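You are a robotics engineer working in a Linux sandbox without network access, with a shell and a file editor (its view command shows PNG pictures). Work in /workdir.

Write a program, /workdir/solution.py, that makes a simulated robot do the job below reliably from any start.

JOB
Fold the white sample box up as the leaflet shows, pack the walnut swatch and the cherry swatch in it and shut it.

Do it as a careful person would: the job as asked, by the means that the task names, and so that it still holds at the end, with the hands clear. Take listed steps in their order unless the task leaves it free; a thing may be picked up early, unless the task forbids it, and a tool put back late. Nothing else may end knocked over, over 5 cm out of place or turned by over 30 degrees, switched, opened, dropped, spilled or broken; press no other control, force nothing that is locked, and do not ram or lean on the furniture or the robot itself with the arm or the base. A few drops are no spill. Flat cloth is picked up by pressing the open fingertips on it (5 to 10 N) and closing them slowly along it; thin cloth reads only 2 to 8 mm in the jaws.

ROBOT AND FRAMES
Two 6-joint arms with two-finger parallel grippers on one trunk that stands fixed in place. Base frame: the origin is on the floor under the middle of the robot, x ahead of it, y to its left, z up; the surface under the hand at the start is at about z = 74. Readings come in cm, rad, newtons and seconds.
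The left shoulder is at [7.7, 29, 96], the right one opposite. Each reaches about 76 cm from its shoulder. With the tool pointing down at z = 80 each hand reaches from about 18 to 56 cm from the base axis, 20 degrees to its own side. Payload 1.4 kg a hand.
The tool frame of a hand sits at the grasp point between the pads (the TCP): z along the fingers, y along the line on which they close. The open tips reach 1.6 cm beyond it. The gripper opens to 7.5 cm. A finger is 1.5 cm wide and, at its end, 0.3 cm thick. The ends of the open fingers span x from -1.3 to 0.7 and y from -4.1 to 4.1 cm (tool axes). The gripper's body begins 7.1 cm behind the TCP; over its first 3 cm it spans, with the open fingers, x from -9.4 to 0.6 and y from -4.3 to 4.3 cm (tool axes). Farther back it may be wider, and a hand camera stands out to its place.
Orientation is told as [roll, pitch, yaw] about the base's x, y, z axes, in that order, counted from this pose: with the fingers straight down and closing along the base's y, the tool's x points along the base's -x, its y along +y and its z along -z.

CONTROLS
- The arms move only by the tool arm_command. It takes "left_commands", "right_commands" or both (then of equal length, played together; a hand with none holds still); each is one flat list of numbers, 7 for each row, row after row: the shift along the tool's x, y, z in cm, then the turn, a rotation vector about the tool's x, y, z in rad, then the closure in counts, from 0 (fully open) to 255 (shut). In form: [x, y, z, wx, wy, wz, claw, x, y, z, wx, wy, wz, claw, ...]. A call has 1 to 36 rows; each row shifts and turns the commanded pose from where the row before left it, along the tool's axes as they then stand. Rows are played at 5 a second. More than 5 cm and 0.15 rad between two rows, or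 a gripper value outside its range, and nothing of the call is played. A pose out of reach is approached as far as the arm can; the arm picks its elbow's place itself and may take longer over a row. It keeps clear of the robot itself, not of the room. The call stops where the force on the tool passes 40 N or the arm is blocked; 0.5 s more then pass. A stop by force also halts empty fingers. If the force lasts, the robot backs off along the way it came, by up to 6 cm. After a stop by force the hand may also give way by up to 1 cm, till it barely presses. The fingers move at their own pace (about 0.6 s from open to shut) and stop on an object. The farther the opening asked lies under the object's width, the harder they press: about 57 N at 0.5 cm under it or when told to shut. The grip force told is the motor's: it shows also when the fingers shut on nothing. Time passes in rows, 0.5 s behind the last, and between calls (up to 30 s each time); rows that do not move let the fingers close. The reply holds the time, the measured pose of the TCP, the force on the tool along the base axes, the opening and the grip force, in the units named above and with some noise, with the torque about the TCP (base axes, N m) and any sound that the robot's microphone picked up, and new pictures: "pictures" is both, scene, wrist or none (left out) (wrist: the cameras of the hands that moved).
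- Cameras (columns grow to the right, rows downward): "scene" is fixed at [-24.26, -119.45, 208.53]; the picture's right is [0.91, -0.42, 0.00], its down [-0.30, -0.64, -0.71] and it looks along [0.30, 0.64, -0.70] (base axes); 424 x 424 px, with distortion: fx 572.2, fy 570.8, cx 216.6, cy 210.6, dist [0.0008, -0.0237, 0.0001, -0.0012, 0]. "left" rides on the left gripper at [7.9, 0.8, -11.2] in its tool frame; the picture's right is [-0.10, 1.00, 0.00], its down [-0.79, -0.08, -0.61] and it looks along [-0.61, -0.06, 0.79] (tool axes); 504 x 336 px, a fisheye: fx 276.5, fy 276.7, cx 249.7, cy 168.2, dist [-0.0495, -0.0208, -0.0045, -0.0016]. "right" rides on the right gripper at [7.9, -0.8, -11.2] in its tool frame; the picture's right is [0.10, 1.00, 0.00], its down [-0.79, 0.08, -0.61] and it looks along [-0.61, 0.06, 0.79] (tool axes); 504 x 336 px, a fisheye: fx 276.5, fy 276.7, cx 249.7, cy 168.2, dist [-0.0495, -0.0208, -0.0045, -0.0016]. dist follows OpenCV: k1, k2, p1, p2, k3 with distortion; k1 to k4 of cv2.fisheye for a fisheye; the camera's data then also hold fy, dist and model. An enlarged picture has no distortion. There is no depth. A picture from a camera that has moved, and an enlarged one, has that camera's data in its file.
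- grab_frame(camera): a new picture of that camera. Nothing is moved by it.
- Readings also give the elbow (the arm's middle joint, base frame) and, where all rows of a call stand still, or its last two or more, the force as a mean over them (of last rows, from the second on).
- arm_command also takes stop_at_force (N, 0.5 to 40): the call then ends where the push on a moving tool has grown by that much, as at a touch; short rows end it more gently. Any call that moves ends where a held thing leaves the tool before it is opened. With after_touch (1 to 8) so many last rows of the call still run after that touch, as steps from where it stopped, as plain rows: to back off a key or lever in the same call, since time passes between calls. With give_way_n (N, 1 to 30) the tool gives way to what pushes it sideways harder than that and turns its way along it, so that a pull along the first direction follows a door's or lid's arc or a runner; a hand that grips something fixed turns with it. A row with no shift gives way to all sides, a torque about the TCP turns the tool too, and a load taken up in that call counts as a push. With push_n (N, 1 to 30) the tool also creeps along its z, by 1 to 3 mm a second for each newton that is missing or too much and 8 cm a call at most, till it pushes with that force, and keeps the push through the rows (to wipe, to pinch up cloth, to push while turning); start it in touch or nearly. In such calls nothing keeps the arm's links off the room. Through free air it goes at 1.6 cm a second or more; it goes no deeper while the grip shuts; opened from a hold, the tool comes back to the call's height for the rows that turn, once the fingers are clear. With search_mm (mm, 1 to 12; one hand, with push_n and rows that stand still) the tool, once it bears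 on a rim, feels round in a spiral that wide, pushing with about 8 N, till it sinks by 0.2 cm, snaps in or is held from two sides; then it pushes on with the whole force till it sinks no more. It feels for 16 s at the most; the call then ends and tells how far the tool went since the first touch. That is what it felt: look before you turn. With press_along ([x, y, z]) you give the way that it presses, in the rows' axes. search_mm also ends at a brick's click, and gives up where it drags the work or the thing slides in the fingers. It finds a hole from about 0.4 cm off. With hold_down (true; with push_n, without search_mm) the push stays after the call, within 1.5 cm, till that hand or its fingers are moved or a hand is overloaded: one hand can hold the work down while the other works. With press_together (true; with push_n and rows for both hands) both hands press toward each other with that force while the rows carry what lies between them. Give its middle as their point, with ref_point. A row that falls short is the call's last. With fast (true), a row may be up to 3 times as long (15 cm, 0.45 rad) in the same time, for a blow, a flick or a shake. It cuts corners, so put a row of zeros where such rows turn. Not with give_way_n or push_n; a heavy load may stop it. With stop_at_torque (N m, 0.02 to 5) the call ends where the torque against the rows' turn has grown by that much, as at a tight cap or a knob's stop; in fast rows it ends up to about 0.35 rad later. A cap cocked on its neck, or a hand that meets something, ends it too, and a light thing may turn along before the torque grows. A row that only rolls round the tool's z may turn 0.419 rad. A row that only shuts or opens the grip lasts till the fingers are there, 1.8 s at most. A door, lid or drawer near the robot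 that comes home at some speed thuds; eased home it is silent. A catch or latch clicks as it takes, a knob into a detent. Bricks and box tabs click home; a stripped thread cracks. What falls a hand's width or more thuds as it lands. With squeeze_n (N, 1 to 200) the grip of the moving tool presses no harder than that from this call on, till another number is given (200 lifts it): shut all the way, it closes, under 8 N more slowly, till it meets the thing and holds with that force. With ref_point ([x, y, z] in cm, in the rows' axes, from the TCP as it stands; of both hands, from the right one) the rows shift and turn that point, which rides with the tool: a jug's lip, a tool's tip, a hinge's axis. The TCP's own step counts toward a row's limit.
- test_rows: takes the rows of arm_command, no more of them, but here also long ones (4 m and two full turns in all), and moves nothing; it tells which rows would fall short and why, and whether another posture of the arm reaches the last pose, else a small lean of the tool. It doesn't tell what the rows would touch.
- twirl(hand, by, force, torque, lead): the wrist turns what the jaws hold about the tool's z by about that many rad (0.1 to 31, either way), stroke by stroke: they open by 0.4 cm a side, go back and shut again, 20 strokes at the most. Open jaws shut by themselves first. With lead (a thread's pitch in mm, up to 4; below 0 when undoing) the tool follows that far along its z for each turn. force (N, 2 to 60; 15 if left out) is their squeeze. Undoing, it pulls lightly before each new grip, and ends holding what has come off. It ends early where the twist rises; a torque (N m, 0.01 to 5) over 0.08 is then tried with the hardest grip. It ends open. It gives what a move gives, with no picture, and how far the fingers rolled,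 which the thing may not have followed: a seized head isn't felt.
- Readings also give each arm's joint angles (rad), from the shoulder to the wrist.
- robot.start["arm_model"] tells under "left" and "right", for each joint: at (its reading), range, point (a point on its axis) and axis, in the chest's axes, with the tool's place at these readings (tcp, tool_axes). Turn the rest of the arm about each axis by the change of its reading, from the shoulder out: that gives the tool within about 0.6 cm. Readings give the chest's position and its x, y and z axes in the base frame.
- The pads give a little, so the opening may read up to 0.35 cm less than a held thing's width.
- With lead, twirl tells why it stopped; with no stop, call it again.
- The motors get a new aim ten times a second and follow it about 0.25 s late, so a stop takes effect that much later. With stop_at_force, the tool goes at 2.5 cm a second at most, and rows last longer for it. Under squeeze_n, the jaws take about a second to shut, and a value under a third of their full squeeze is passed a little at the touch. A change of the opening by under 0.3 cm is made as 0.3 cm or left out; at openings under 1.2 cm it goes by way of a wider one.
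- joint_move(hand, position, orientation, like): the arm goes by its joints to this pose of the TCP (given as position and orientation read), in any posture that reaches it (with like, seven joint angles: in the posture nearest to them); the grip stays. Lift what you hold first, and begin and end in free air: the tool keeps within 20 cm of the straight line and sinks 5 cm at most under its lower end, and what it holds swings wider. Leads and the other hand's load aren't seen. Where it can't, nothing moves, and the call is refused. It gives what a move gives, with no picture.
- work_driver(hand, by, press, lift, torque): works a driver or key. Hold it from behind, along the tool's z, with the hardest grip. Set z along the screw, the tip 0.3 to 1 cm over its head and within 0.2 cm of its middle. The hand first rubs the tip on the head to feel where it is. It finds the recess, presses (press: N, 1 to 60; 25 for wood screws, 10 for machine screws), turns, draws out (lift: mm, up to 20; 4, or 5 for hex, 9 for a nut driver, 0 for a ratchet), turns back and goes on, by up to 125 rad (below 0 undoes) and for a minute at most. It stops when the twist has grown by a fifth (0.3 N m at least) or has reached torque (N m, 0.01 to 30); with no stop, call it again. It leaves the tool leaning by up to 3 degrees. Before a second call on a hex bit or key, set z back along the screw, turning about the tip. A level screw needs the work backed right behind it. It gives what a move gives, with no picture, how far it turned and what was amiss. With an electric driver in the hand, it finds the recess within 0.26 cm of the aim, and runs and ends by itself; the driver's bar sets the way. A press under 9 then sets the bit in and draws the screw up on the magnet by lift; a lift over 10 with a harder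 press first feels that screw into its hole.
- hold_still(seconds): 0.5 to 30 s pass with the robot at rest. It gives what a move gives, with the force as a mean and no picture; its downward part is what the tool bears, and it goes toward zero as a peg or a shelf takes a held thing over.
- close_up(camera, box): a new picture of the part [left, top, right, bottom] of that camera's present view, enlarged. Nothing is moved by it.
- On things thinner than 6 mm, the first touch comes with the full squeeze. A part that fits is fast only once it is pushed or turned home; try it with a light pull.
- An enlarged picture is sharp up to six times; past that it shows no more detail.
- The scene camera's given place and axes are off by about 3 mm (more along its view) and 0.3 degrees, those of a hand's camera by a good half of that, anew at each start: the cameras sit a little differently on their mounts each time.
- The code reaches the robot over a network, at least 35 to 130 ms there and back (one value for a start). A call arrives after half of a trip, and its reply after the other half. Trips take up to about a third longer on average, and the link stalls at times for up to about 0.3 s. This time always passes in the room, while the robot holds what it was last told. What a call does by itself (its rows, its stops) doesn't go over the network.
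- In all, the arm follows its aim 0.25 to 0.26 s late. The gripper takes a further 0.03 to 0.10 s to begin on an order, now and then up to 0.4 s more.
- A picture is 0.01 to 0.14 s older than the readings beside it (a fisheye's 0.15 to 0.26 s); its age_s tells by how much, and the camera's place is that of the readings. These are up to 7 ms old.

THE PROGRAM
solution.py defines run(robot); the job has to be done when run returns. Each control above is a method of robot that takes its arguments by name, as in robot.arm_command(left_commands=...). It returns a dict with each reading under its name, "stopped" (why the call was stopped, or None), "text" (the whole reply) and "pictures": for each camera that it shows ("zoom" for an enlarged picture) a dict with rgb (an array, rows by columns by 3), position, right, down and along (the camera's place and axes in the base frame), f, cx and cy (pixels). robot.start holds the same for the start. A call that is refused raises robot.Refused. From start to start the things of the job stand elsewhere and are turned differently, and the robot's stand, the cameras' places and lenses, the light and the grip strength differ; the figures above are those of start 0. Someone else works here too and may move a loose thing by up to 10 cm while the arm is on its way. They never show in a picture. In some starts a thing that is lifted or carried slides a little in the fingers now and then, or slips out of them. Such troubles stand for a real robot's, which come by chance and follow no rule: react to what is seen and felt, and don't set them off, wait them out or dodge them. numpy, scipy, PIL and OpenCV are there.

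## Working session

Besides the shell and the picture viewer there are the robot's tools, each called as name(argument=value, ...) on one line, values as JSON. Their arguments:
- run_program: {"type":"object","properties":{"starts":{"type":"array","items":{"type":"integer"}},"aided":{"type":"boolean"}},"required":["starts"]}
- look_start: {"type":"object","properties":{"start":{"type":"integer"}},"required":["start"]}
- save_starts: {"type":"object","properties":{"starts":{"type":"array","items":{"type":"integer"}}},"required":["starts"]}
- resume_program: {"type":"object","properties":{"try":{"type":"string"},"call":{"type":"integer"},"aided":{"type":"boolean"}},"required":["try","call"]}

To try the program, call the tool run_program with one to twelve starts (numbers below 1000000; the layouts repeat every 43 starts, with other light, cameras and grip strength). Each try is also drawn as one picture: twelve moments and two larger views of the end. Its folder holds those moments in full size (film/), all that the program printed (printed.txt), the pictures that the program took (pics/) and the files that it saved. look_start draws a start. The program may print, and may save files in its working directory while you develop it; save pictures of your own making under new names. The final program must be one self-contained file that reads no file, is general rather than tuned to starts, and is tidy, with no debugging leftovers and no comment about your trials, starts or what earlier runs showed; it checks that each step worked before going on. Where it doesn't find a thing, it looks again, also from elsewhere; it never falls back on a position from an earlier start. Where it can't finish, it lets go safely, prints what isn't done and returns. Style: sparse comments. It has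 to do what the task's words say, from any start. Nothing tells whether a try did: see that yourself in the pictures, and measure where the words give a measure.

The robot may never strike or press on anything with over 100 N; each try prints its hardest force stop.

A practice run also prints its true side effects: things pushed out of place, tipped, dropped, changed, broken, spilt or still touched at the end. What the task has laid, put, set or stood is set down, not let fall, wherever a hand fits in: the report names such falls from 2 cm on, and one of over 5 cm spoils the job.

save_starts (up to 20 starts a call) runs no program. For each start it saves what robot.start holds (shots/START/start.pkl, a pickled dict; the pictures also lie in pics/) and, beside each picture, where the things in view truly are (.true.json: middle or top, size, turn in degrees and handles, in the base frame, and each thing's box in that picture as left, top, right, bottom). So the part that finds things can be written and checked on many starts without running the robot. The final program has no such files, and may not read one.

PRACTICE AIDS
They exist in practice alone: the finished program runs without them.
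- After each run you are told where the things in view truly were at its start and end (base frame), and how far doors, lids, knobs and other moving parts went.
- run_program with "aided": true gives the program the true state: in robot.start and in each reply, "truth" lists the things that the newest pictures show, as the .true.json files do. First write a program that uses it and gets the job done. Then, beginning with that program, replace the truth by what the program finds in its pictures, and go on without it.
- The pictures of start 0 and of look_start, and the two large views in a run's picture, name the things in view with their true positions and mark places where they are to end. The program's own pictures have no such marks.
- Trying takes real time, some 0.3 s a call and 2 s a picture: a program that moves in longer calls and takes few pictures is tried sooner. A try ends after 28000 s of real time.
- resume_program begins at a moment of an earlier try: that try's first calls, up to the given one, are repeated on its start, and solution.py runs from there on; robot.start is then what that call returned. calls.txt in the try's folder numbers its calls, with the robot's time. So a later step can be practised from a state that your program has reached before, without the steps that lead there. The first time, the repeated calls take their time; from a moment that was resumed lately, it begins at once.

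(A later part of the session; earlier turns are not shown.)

```bash
cd /workdir && wc -l src/*.py
```

```text
    67 src/00_head.py
   171 src/10_blank.py
   157 src/20_arm.py
   178 src/30_see.py
   132 src/35_find.py
   190 src/40_cell.py
   135 src/50_plan.py
   295 src/60_strokes.py
    92 src/65_tasks.py
    70 src/70_hands.py
   227 src/75_eyes.py
   174 src/78_move.py
   250 src/80_job.py
  2138 total
```

```bash
cd /workdir && cat src/80_job.py
```

```text
# The job

Chore = namedtuple('Chore', 'do task outcomes')  # the first outcome is the one hoped for


def chore(do, task, *details, outcomes):
    return Chore(do, lambda shape: task(shape, *details), outcomes)


class Job(Mover):
    drives = 0  # how often the rolled wall has been driven down

    def work(self, lines, names):
        """Do the chores that lines(name) says are left, those of a name in one place, moving the box as needed."""
        tries, begun = Counter(), None
        while pending := {name: line for name in sorted(names, key=lambda name: name != begun) if (line := lines(name))}:
            tasks = {}
            for name, line in pending.items():
                shape, tasks[name] = self.box.shape(), []
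                for _, task, outcomes in line:
                    tasks[name].append(task(shape))
                    shape = shape.folded(outcomes[0])
            name = next((name for name in tasks if self.ease(tasks[name], BARE if name == begun else FAIR)), None)
            begun = name or next(iter(tasks))
            do, _, outcomes = pending[name][0] if name else (None, None, [{}])
            tries[begun, do] += 1
            if tries[begun, do] > 5:
                raise Trouble(f'the {begun} would not stay folded' if name else f'the {begun} is out of reach')
            unchanged = {crease: self.box.angle(crease) for crease in outcomes[0]}
            try:
                if name:
                    task = tasks[name][0]
                    task.liking += self.random.normal(0, 0.1 * (tries[name, do] - 1), len(task.liking))
                    plan = self.plan(task)
                    self.trace_plan(name, do, plan)  # DEV
                    do(task, plan)
                    self.let_go(*self.arms.values())
                    self.inspect(*outcomes, unchanged)
                else:
                    self.relocate(list(tasks.values()))
            except (Trouble, self.robot.Refused) as trouble:
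                self.trace_trouble(trouble)  # DEV
                self.withdraw()
                if name:
                    self.inspect(unchanged, *outcomes)
                else:
                    self.locate()
            self.trace_done()  # DEV

    def prepare(self, task, plan):
        """Set the helping hand and bring the working one to its first step; gives it with its steps."""
        arm, other, shape = plan.arm, self.other(plan.arm), self.box.shape()
        if plan.help is None:
            self.park(other)
        elif not other.holding:
            self.hold(other, task.helper.way(shape, plan.help)[0])
        self.reach(arm, task.way(shape, plan.option)[0], wait=2)
        self.confirm(arm)
        return arm, task.way(self.box.shape(), plan.option)

    def pinch_up(self, task, plan):
        arm, steps = self.prepare(task, plan)
        self.near(arm, steps[1])
        self.go(arm, steps[2:4], pace=2)
        self.grip(arm, 0, wait=1, squeeze_n=18)
        shift = (arm.where(steps[4].point) - steps[4].at) * [1, 1, 0]
        steps = [step._replace(at=step.at + shift) for step in steps]
        self.go_shut(arm, steps[4:9], pace=3)
        self.go(arm, steps[9:], pace=3, wait=2, squeeze_n=200)

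    def carry_over(self, task, plan):
        arm, steps = self.prepare(task, plan)
        self.near(arm, steps[1])
        self.go(arm, steps[2:3])
        self.follow({arm: steps[3:-4]}, gain=0.5 if task.stroke is raise_front else 0.7)
        self.go(arm, steps[-4:], pace=3, wait=1)

    def turn_ear(self, task, plan):
        arm, steps = self.prepare(task, plan)
        if self.box.angle(plan.option[0]) < 70:
            self.near(arm, steps[1])
            self.follow({arm: steps[2:9]}, gain=0.5)
            self.go(arm, steps[9:12], pace=3)
        self.go(arm, steps[12:14], pace=3)
        self.follow({arm: steps[14:15] * 2})
        self.go(arm, steps[15:], pace=3, wait=2)

    def roll_over(self, task, plan):
        arm, steps = self.prepare(task, plan)
        self.clicks = self.drives = 0
        self.near(arm, steps[1])
        self.follow({arm: steps[2:-3]}, gain=0.5)
        for squeeze in (25, 35, 45, 55):
            if arm.width > 1.15:
                self.go_shut(arm, steps[-3:-2], wait=5, squeeze_n=squeeze)
        for squeeze, push in ((12, 14), (6, 10)):
            self.go_shut(arm, [steps[-3]._replace(force=-push * Z)], pace=1.5, wait=4, squeeze_n=squeeze)
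        self.go(arm, steps[-2:-1], wait=1, squeeze_n=200)
        self.go(arm, steps[-1:], pace=3, wait=2)

    def lock(self, task, plan):
        arm, steps = self.prepare(task, plan)
        self.near(arm, steps[1])
        self.go_shut(arm, steps[2:3], pace=1.5, wait=4, squeeze_n=12)
        shift = (arm.where(steps[2].point) - steps[2].at) * [1, 1, 0]
        steps = [step._replace(at=step.at + shift) for step in steps]
        self.go_shut(arm, steps[3:4], pace=1.5, wait=4, squeeze_n=12)
        self.go(arm, steps[4:5], wait=1, squeeze_n=200)
        self.go(arm, steps[5:7], pace=3, wait=2)
        self.near(arm, steps[7], 0.12)
        error = arm.aim + arm.offset - arm.solve(steps[7])[0]
        for step in steps[8:12]:
            self.play({arm: [(arm.solve(step)[1] + error, 0)]}, pace=1.5, wait=2)
            self.trace(arm, step, step.at - arm.where(step.point))  # DEV
            if arm.adrift or arm.where()[2] < self.table + WALL - 0.8:
                break
        else:
            self.drives += 1
        self.go(arm, steps[12:], pace=3, wait=2)

    def lift(self, task, plan):
        arm, steps = self.prepare(task, plan)
        self.near(arm, steps[1], 0.3)
        self.grip(arm, 0, wait=0, squeeze_n=9)
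        self.follow({arm: steps[3:-4]}, gain=0.4)
        self.go(arm, steps[-4:-2], pace=2.5)
        self.go(arm, steps[-2:], pace=2.5, wait=2, squeeze_n=200)

    def swing(self, task, plan):
        arm, steps = self.prepare(task, plan)
        self.go(arm, steps[1:2], wait=1)
        self.follow({arm: steps[2:-4]}, gain=0.4)
        self.go(arm, steps[-4:], pace=2.5, wait=2)

    def shut(self, task, plan):
        other, half = self.other(plan.arm), {'lid': 63, 'back': 90, 'tuck': self.box.angle('tuck')}
        self.reach(other, task.helper.way(self.box.shape(), plan.help)[0], wait=2)
        self.confirm(other)
        tuck = task.helper.way(self.box.shape().folded(half), plan.help)
        self.near(other, tuck[1])
        self.go(other, tuck[2:3])
        other.holding = tuck[2]
        arm, swing = self.prepare(task, plan)
        self.go(arm, swing[1:2], wait=1)
        self.follow({arm: swing[2:11]}, gain=0.4)
        other.holding = None
        self.go(other, [tuck[1], *tuck[3:6]], wait=2)
        self.box.expect(half, 4)
        self.box.may_have_moved(0.5, 2)
        self.look(other, half, reach=0)
        if self.box.angle('back') + self.box.angle('lid') < 140:
            raise Trouble('the lid has slipped off the fingers')
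        shape = self.box.shape()
        swing, tuck, v = task.way(shape, plan.option), task.helper.way(shape, plan.help), shape.R[0, :, 1]
        self.near(other, tuck[6])
        self.follow({other: tuck[7:9]}, gain=0.5)
        self.go(arm, swing[11:14], pace=3)
        self.near(arm, swing[14])
        backing = [swing[15]._replace(force=-v * (v @ step.force)) for step in tuck[9:-2]]
        self.follow({other: tuck[9:-3], arm: backing[:-1]}, gain=0.5)
        self.follow({other: tuck[-3:-2], arm: backing[-1:]}, pace=2)
        self.go(other, tuck[-2:], pace=2, wait=1)
        self.go(arm, swing[14:12:-1], wait=2)

    def press_flush(self, task, plan):
        arm, steps = self.prepare(task, plan)
        self.go(arm, steps[1:2], pace=3, wait=1)
        self.follow({arm: steps[2:-2]}, gain=0.4, pace=1.5)
        self.go(arm, steps[-2:], pace=2, wait=3)

    def flap_chores(self, name):
        limit, enough, rests = FLAPS[name.split()[-1]]
        ears = [ear for ear in EARS if BLANK[ear][0] == name]
        outcomes = [{name: rest} | dict.fromkeys(ears, bent) for rest, bent in rests]
        line = [chore(self.pinch_up, nipping, name, outcomes=[{name: 14}]),
                chore(self.carry_over, sweeping, name, limit, outcomes=outcomes)]
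        return line[np.searchsorted([RAISED, enough], self.box.angle(name)):]

    def ear_chores(self, name):
        side = BLANK[name][0]
        done = self.box.angle(name) > 70 and (self.box.angle(side) > 78 or 'back' in name)
        outcomes = [{name: ear, side: wall} for ear, wall in ((90, 87), (90, 68), (60, 85), (25, 85))]
        return [] if done else [chore(self.turn_ear, turning_in, name, outcomes=outcomes)]

    def front_chores(self, name):
        def folds(*angles):
            return [dict(zip(FRONT, three)) for three in angles]

        line = [chore(self.pinch_up, nipping, 'inner', outcomes=[{'inner': 12}]),
                chore(self.carry_over, fronting, raise_front, outcomes=folds((47, 36, 18), (25, 20, 15))),
                chore(self.roll_over, fronting, roll_front, outcomes=folds((90, 79, 100), (51, 52, 61), (47, 36, 18))),
                chore(self.lock, locking, outcomes=folds((90, 88, 91), (51, 52, 61)))]
        front, top, inner = (self.box.angle(name) for name in FRONT)
        if name == 'inner':
            return line[:int(inner < RAISED)]
        if front > 75:
            return [] if self.drives > (0 if self.clicks >= 2 else 2) else line[3:]
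        return line[2 if front > 30 or curled(self.box.shape()) else int(front + top + inner > RAISED):]

    def lid_chores(self, name):
        def folds(*angles):
            return [dict(zip(LID, some)) for some in angles]

        line = [chore(self.lift, lifting, outcomes=folds((13, 2))),
                chore(self.swing, swinging, False, outcomes=folds((34, 3), (20, 2))),
                chore(self.shut, swinging, True, outcomes=folds((87, 82, 90), (88, 92, 87), (38, 38, 62), (38, 20, 55))),
                chore(self.press_flush, closing, outcomes=folds((88, 93, 87), (87, 82, 90), (38, 38, 62)))]
        back, lid = self.box.angle('back'), self.box.angle('lid')
        stage = np.searchsorted([RAISED, 25, 160, 178], back + lid)
        if name == 'back wall':
            return line[stage:3] if stage < 2 else []
        return line[stage:]

    def steps(self):
        """Yields what is to be done next, and does it."""
        yield 'finding the things'
        self.survey()
        self.deliver(self.aside)
        yield 'folding the box'
        self.work(self.front_chores, ['inner'])
        self.work(self.flap_chores, SIDES)
        self.work(self.ear_chores, EARS)
        self.work(self.front_chores, ['front wall'])
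        self.work(self.flap_chores, WINGS + ['tuck'])
        self.work(self.lid_chores, ['back wall'])
        yield 'packing the swatches'
        self.review()
        self.deliver(self.inside)
        yield 'shutting the lid'
        self.work(self.lid_chores, ['lid'])


RAISED = 7
FLAPS = {'side': (180, 78, ((86, -18), (88, -38), (70, 0), (50, 0), (30, 0))),
         'wing': (180, 86, ((93, 0), (75, 0), (55, 0), (35, 0))),
         'tuck': (108, 40, ((53, 0), (35, 0)))}  # how far to bend, where it must stay, where it and its ears may stay


def run(robot):
    job, step = Job(robot), None
    try:
        for step in job.steps():
            pass
    except (Trouble, robot.Refused) as trouble:
        print(f'Not done from {step} on: {trouble}.')
        with suppress(Trouble, robot.Refused):
            job.withdraw()
    for arm in job.arms.values():
        with suppress(Trouble, robot.Refused):
            job.park(arm)
```

```bash
cd /workdir && cat src/00_head.py src/10_blank.py src/20_arm.py
```

```text
"""Folds the sample box from its flat blank, packs the two swatches and shuts the lid.

Lengths are in cm, forces in N. The box frame has its origin under the middle of the base, u towards
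the far side wall, v towards the lid and z up.
"""
import re
from collections import Counter, namedtuple
from contextlib import suppress
from copy import deepcopy
from itertools import product

import cv2
import numpy as np
from scipy.spatial.transform import Rotation

rad, deg, norm = np.radians, np.degrees, np.linalg.norm
U, V, Z = np.eye(3)
HANDS = ('left', 'right')


class Trouble(Exception):
    pass


def skew(a):
    return np.array([[0, -a[2], a[1]], [a[2], 0, -a[0]], [-a[1], a[0], 0]])


def rv(w):
    angle = norm(w)
    K = skew(np.asarray(w) / max(angle, 1e-12))
    return np.eye(3) + np.sin(angle) * K + (1 - np.cos(angle)) * K @ K


def rvec(R):
    return Rotation.from_matrix(R).as_rotvec()


def turn(axis, degrees):
    return rv(rad(degrees) * np.asarray(axis, float))


def cross(a, b):
    return a[..., [1, 2, 0]] * b[..., [2, 0, 1]] - a[..., [2, 0, 1]] * b[..., [1, 2, 0]]


def dot(a, b):
    return np.sum(a * b, -1)


def unit(a):
    return a / (norm(a, axis=-1, keepdims=True) + 1e-12)


def heading(degrees):
    return np.array([np.cos(rad(degrees)), np.sin(rad(degrees)), 0])


def bearing(a):
    return deg(np.arctan2(a[1], a[0]))


def down(yaw=0, lean=0, towards=0):
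    """Tool pointing down with its body towards yaw, then leant so that the fingers point towards a heading."""
    return turn(heading(towards - 90), lean) @ turn(Z, yaw) @ np.diag([-1.0, 1.0, -1.0])


# The blank

CARD = 0.3


def mirrored(half):
    return half + [(-u, v) for u, v in half[::-1]]


def blank_panels():
    """name: parent, a point of the crease, the way the panel lies from it, its convex outlines."""
    tabs = [[(s * 3.9, -18.18), (s * 7.0, -18.18), (s * 7.2, -17.88), (s * 3.7, -17.88)] for s in (1, -1)]
    panels = {
        'base': (None, (0, 0), (1, 0), [mirrored([(9.65, -8.16), (9.65, 8.17)])]),
        'front': ('base', (0, -8.16), (0, -1), [mirrored([(9.8, -12.86), (9.8, -8.16)])]),
        'top': ('front', (0, -12.86), (0, -1), [mirrored([(9.45, -13.54), (9.45, -12.86)])]),
        'inner': ('top', (0, -13.54), (0, -1), [mirrored([(9.25, -17.88), (9.45, -13.54)])] + tabs),
        'back': ('base', (0, 8.17), (0, 1), [mirrored([(9.65, 8.17), (9.65, 12.87)])]),
        'lid': ('back', (0, 12.87), (0, 1), [mirrored([(9.2, 12.87), (9.2, 28.13)])]),
        'tuck': ('lid', (0, 28.13), (0, 1), [mirrored([(8.7, 28.13), (7.5, 32.0)])])}
    for s, at in ((1, 'far '), (-1, 'near ')):
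        for name, parent, crease, way, shape in (
                ('side', 'base', (9.65, 0), (s, 0), [(9.65, -7.82), (14.37, -7.82), (14.37, 7.82), (9.65, 7.82)]),
                ('front ear', at + 'side', (0, -7.82), (0, -1),
                 [(10.03, -7.82), (10.03, -13.64), (13.22, -13.64), (14.22, -11.6), (14.22, -7.82)]),
                ('back ear', at + 'side', (0, 7.82), (0, 1),
                 [(10.03, 7.82), (14.22, 7.82), (14.22, 11.3), (13.22, 13.3), (10.03, 13.3)]),
                ('wing', 'lid', (9.2, 0), (s, 0),
                 [(9.2, 13.45), (9.95, 13.65), (10.75, 14.15), (11.5, 15.0), (12.3, 16.15), (13.1, 17.8), (13.1, 26.0),
                  (9.2, 27.45)])):
            panels[at + name] = (parent, (s * crease[0], crease[1]), way, [[(s * u, v) for u, v in shape]])
    return panels


def borders(shape):
    """Start, direction, length and outward normal of each side of a convex outline."""
    start = np.array(shape, float)
    step = np.roll(start, -1, 0) - start
    out = unit(step)[:, ::-1] * [1, -1]
    return start, unit(step), norm(step, axis=1), out * np.sign(out[0] @ (start[0] - start.mean(0)))


BLANK = blank_panels()
NAMES = list(BLANK)
PIECES = [(i, *borders(shape)) for i, name in enumerate(NAMES) for shape in BLANK[name][3]]
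CREASE = np.array([[*BLANK[name][1], CARD / 2] for name in NAMES])
WAY = np.array([[*BLANK[name][2], 0.0] for name in NAMES])
HINGE = cross(WAY, Z)
PARENT = [None] + [NAMES.index(BLANK[name][0]) for name in NAMES[1:]]


def carried():
    """[i, j] tells whether panel j swings with the crease of panel i."""
    below = np.eye(len(NAMES), dtype=bool)
    for i in range(len(NAMES) - 1, 0, -1):
        below[PARENT[i]] |= below[i]
    return below


def joined(points):
    return np.any([(points @ out.T - dot(start, out) < 0.02).all(1) for _, start, _, _, out in PIECES], 0)


def outline(step=0.4):
    """Samples along all borders: panel, point, outward normal, and whether the border is a crease."""
    rows = []
    for i, *sides in PIECES:
        for start, way, length, out in zip(*sides):
            n = max(1, int(length / step))
            points = start + ((np.arange(n) + 0.5) / n * length)[:, None] * way
            rows += [[i, *p, CARD / 2, *out, 0, crease] for p, crease in zip(points, joined(points + 0.05 * out))]
    rows = np.array(rows)
    return rows[:, 0].astype(int), rows[:, 1:4], rows[:, 4:7], rows[:, 7] > 0


def prism(i, start, way, length, out):
    """The planes that bound a piece, and which of them are cut edges."""
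    cut = ~joined(start + way * length[:, None] / 2 + 0.05 * out)
    return i, np.vstack([np.pad(out, ((0, 0), (0, 1))), Z, -Z]), np.r_[dot(start, out), CARD, 0], np.r_[cut, False, False]


CARRIED, PRISMS = carried(), [prism(*piece) for piece in PIECES]
PRISMS += [(0, np.vstack([np.eye(3), -np.eye(3)]), np.array([u + 1.8, -7.3, CARD + 0.01, 1.8 - u, 7.7, 0]), np.ones(6, bool))
           for u in (-5.45, 5.45)]  # the slots for the tabs
EDGE_PANEL, EDGE_POINT, EDGE_OUT, EDGE_JOINED = outline()
EVERY = np.ones(len(NAMES), bool)


class Shape:
    """The blank with its base at (B, c) and its creases at the given angles."""

    def __init__(self, B, c, angles):
        self.R, self.t = np.empty((len(NAMES), 3, 3)), np.empty((len(NAMES), 3))
        self.R[0], self.t[0], self.angles = B, c, angles
        for i in range(1, len(NAMES)):
            j = PARENT[i]
            self.R[i] = self.R[j] @ rv(angles[i] * HINGE[i])
            self.t[i] = self.t[j] + (self.R[j] - self.R[i]) @ CREASE[i]

    def angle(self, name):
        return deg(self.angles[NAMES.index(name)])

    def folded(self, folds):
        angles = [rad(folds[name]) if name in folds else a for name, a in zip(NAMES, self.angles)]
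        return Shape(self.R[0], self.t[0], angles)

    def at(self, name, u, v, z=CARD / 2):
        i = NAMES.index(name)
        return self.R[i] @ [u, v, z] + self.t[i]

    def flat(self):
        """The panels that lie on the table."""
        return [name for name, R, t in zip(NAMES, self.R, self.t) if R[2, 2] > 0.99 and abs(t[2] - self.t[0, 2]) < 2]

    def axes(self, name):
        return self.R[NAMES.index(name)]

    def edge(self, idx, face):
        """Points on one face of the card, and the outward and face normals there."""
        R = self.R[EDGE_PANEL[idx]]
        local = EDGE_POINT[idx] + np.multiply.outer(face, Z) * CARD / 2
        return (np.einsum('nij,nj->ni', R, local) + self.t[EDGE_PANEL[idx]],
                np.einsum('nij,nj->ni', R, EDGE_OUT[idx]), R[:, :, 2])

    def cast(self, eye, rays, panels=EVERY, behind=(np.inf, False)):
        """How far each ray runs till it meets one of these panels, and whether it meets a cut edge there."""
        first, cut = (np.broadcast_to(value, len(rays)).copy() for value in behind)
        for i, normals, offsets, cuts in PRISMS:
            if panels[i]:
                normals = normals @ self.R[i].T
                speed = normals @ rays.T
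                reach = (offsets - normals @ (eye - self.t[i]))[:, None] / (speed + 1e-12)
                enter = np.where(speed < 0, reach, 0)
                last = enter.max(0)
                met = np.flatnonzero((last < np.where(speed < 0, first, reach).min(0)) & (last > 0))
                first[met], cut[met] = last[met], cuts[enter[:, met].argmax(0)]
        return first, cut

    def seen(self, eye, blur=0.006):
        """Border samples that show white card against wood or a cut edge: index, face, and the way to the brown side."""
        idx, face = np.tile(np.arange(len(EDGE_POINT)), 2), np.repeat([1, -1], len(EDGE_POINT))
        P, out, up = self.edge(idx, face)
        ray, distance = unit(P - eye), norm(P - eye, axis=1)
        across = unit(cross(ray, cross(up, out)))
        (a, cut_a), (b, cut_b) = (self.cast(eye, ray + side * blur * across) for side in (1, -1))
        white_a, white_b = np.isfinite(a) & ~cut_a, np.isfinite(b) & ~cut_b
        across *= np.where(white_a, -1, 1)[:, None]
        bare = (face * dot(ray, up) < 0) | (dot(ray, out) < -0.2) & (face * dot(across, up) < 0) & ~EDGE_JOINED[idx]
        keep = bare & (white_a != white_b) & (np.minimum(a, b) > distance - 0.8)
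        return idx[keep], face[keep], across[keep]

    def insight(self, eye, names):
        """How well the angles of these creases can be read from a place."""
        idx, face, brown = self.seen(eye, 0.008)
        points, worths = self.edge(idx, face)[0], []
        for i in map(NAMES.index, names):
            swing = cross(self.R[i] @ HINGE[i], points - self.R[i] @ CREASE[i] - self.t[i])
            worths.append(np.log(20 + dot(swing, brown) ** 2 @ CARRIED[i, EDGE_PANEL[idx]]))
        return np.mean(worths) if names else 0

    def gap(self, balls, skip=()):
        """Least distance from any of the balls to the card."""
        best = np.inf
        for i, start, _, _, out in PIECES:
            if NAMES[i] not in skip:
                p = (balls[..., :3] - self.t[i]) @ self.R[i]
                beside = np.maximum((p[..., :2] @ out.T - dot(start, out)).max(-1), 0)
                best = np.minimum(best, (np.hypot(beside, p[..., 2] - CARD / 2) - CARD / 2 - balls[..., 3]).min(-1))
        return best


# The arms

SERVO = np.array([80, 80, 80, 10, 10, 10]) * 100.0  # N cm per rad
FLEX = rad([0.12, 0.05, 0.05, 0.3, 0.35, 0.5]) / 100  # rad per N cm
OPEN = 7.5
TIP = np.array([0.15, 0, 1.6])
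WRIST = np.array([-4.4, 0, -16.62])
LINKS = [3.8] * 3 + [4.3] * 7 + [4.5]  # radii of the balls from the wrist to the elbow


def hand_balls():
    """Balls (x, y, z, r) that cover the shut hand in its tool frame, and the finger that each moves with."""
    balls = []
    for s in (-1, 1):
        for t in np.linspace(0, 1, 6):
            balls.append((0.4 + 0.3 * t, s * (0.1 + 1.5 * t), 1.3 - 6.4 * t, 0.35 + 0.7 * t, s))
            balls.append((-0.2 - 6.7 * t, s * (0.1 + 1.8 * t), 1.3 - 5.9 * t, 0.35 + 0.8 * t, s))
    balls += [(x, y, -6.9, 1.1, 0) for x in (-9.2, -4.4, 0.4) for y in (-5.7, -1.9, 1.9, 5.7)]
    balls += [(-4.4, 0, z, 3.0, 0) for z in (-11, -14, -16.5)]
    balls += [(3.5, 0, -12.2, 1.2, 0), (6.3, 0, -12.2, 1.2, 0), (9.3, 0, -11.9, 2.3, 0)]
    return np.array(balls)


HAND = hand_balls()
FINGERS = HAND[:, 4] != 0
ZERO = np.zeros(3)


class Step(namedtuple('Step', 'at R point width force torque', defaults=(TIP, OPEN, ZERO, ZERO))):
    """A point of the tool at a place, with the load that the hand exerts there; may hold arrays of them."""

    @property
    def tcp(self):
        return self.at - dot(self.R, self.point[..., None, :])

    def raised(self, height):
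        return Step(self.at + height * Z, self.R, self.point, self.width)

    def moved(self, R, t):
        return Step(self.at @ R.T + t, R @ self.R, self.point, self.width, self.force @ R.T, self.torque @ R.T)


def lowest(R):
    """The corner of the fingertip that meets the table first."""
    return TIP - 0.55 * np.clip(R[2, 0] * 10, -1, 1) * U


def with_radii(middles, radii):
    return np.concatenate([middles, np.broadcast_to(np.reshape(radii, (-1, 1)), middles.shape[:-1] + (1,))], -1)


def hand_at(p, R, width):
    local = HAND[:, :3] + np.multiply.outer(np.divide(width, 2), np.outer(HAND[:, 4], V))
    return with_radii(local @ np.swapaxes(R, -1, -2) + p[..., None, :], HAND[:, 3])


def read_pose(reply, hand):
    R = Rotation.from_euler('xyz', reply[hand + '_orientation']).as_matrix() @ down()
    return np.array(reply[hand + '_position'], float), R


class Arm:
    """Kinematics and state of one arm. Joint angles are true ones: the reading plus self.offset."""

    def __init__(self, start, hand):
        model = start['arm_model'][hand]
        chest, origin = np.array(start['chest axes'], float).T, np.array(start['chest position'], float)
        self.hand = hand
        self.side = 1 if hand == 'left' else -1
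        self.joints = [i for i, a in enumerate(model['axis']) if norm(a) > 0.5]
        self.home, self.range = np.array(model['at'])[self.joints], np.array(model['range'])[self.joints]
        self.point = np.array(model['point'])[self.joints] @ chest.T + origin
        self.axis = unit(np.array(model['axis'])[self.joints] @ chest.T)
        self.K = np.array([skew(a) for a in self.axis])
        self.tcp = chest @ model['tcp'] + origin
        self.tool = Rotation.from_matrix(chest @ np.array(model['tool_axes']).T).as_matrix()
        p, R, points, _ = self.fk(np.array([0, 0, 0, 0, np.pi / 2, 0]))
        self.links = np.diff(np.vstack([points[:4], p + R @ WRIST]) @ [1j, 0, 1])
        self.range[2, 0] = 0.3 - np.angle(self.links[2] / self.links[1])
        self.offset, self.claw, self.holding, self.load, self.adrift = np.zeros(6), 0, None, np.zeros((0, 4)), False
        self.read(start)
        self.aim, self.aim_pose = self.reading, read_pose(start, hand)

    def read(self, reply):
        self.reading = np.array(reply[self.hand + '_joint angles'])[self.joints]
        self.width = reply[self.hand + '_gripper_width']
        self.force = np.array(reply[self.hand + '_wrist_force'])

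    @property
    def q(self):
        return self.reading + self.offset - (self.aim - self.reading) * SERVO * FLEX

    def fk(self, q):
        """TCP, tool axes, and a point and the direction of each joint's axis."""
        d = (q - self.home)[..., None, None]
        steps = np.eye(3) + np.sin(d) * self.K + (1 - np.cos(d)) * (self.K @ self.K)
        R, t = np.eye(3), np.zeros(3)
        points, axes = np.empty(q.shape + (3,)), np.empty(q.shape + (3,))
        for i in range(6):
            points[..., i, :], axes[..., i, :] = R @ self.point[i] + t, R @ self.axis[i]
            R = R @ steps[..., i, :, :]
            t = points[..., i, :] - R @ self.point[i]
        return R @ self.tcp + t, R @ self.tool, points, axes

    def where(self, point=TIP):
        p, R = self.fk(self.q)[:2]
        return p + R @ point

    def ik(self, p, R):
        """Joint angles for a pose, elbow up; a pose out of reach gives a straight elbow."""
        shoulder, upper, lower, last = self.links
        wrist = p + R @ WRIST - self.point[0]
        radial = unit(wrist * [1, 1, 0])
        lateral = cross(Z, radial)
        axis = unit(cross(R[..., 2], lateral))
        pitch = (np.arctan2(dot(axis, radial), axis[..., 2]) + np.pi / 2) % (2 * np.pi)
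        span = wrist[..., 2] + 1j * dot(wrist, radial) - shoulder - last * np.exp(1j * pitch)
        cosine = (abs(span) ** 2 - abs(upper) ** 2 - abs(lower) ** 2) / (2 * abs(upper * lower))
        elbow = np.arccos(np.clip(cosine, -1, 1)) - np.angle(lower / upper)
        lift = np.angle(span / (upper + lower * np.exp(1j * elbow)))
        return np.stack([-self.side * np.arctan2(wrist[..., 1], wrist[..., 0]), lift, elbow, pitch - lift - elbow,
                         np.arccos(np.clip(-self.side * dot(R[..., 2], lateral), -1, 1)),
                         self.side * np.arctan2(-dot(R[..., 1], axis), -dot(R[..., 0], axis))], -1)

    def margin(self, q):
        """Distance in rad to the nearest joint limit."""
        return np.minimum(q - self.offset - self.range[:, 0], self.range[:, 1] - q + self.offset).min(-1)

    def solve(self, step):
        """Joint angles for a step, and those to aim at, so that the soft joints exert its load there."""
        q = self.ik(step.tcp, step.R)
        _, _, points, axes = self.fk(q)
        moment = cross(step.at[..., None, :] - points, step.force[..., None, :]) + step.torque[..., None, :]
        return q, q + dot(axes, moment) * (1 / SERVO + FLEX)

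    def balls(self, q, width=None):
        p, R, points, axes = self.fk(q)
        elbow, wrist, fifth = (points[..., i, :] for i in (2, 3, 4))
        knee = elbow - 5.8 * cross(axes[..., 2, :], unit(wrist - elbow))
        motor = fifth + 3.1 * self.side * axes[..., 4, :]
        links = np.stack([*np.linspace(wrist, motor, 3), *np.linspace(knee, wrist, 7), elbow], -2)
        load = self.load[:, :3] @ np.swapaxes(R, -1, -2) + p[..., None, :]
        return np.concatenate([hand_at(p, R, self.width if width is None else width),
                               with_radii(links, LINKS), with_radii(load, self.load[:, 3])], -2)


def ball_gap(A, B):
    """Least gap between the balls A (..., n, 4) and the balls B (m, 4)."""
    squares = dot(A[..., :3], A[..., :3])[..., None] + dot(B[:, :3], B[:, :3]) - 2 * A[..., :3] @ B[:, :3].T
    return ((np.sqrt(np.abs(squares)) - B[:, 3]).min(-1) - A[..., 3]).min(-1)


def block_gap(balls, middle, half, R=np.eye(3)):
    outside = np.abs((balls[..., :3] - middle) @ R) - half
    return (norm(np.maximum(outside, 0), axis=-1) + np.minimum(outside.max(-1), 0) - balls[..., 3]).min(-1)
```

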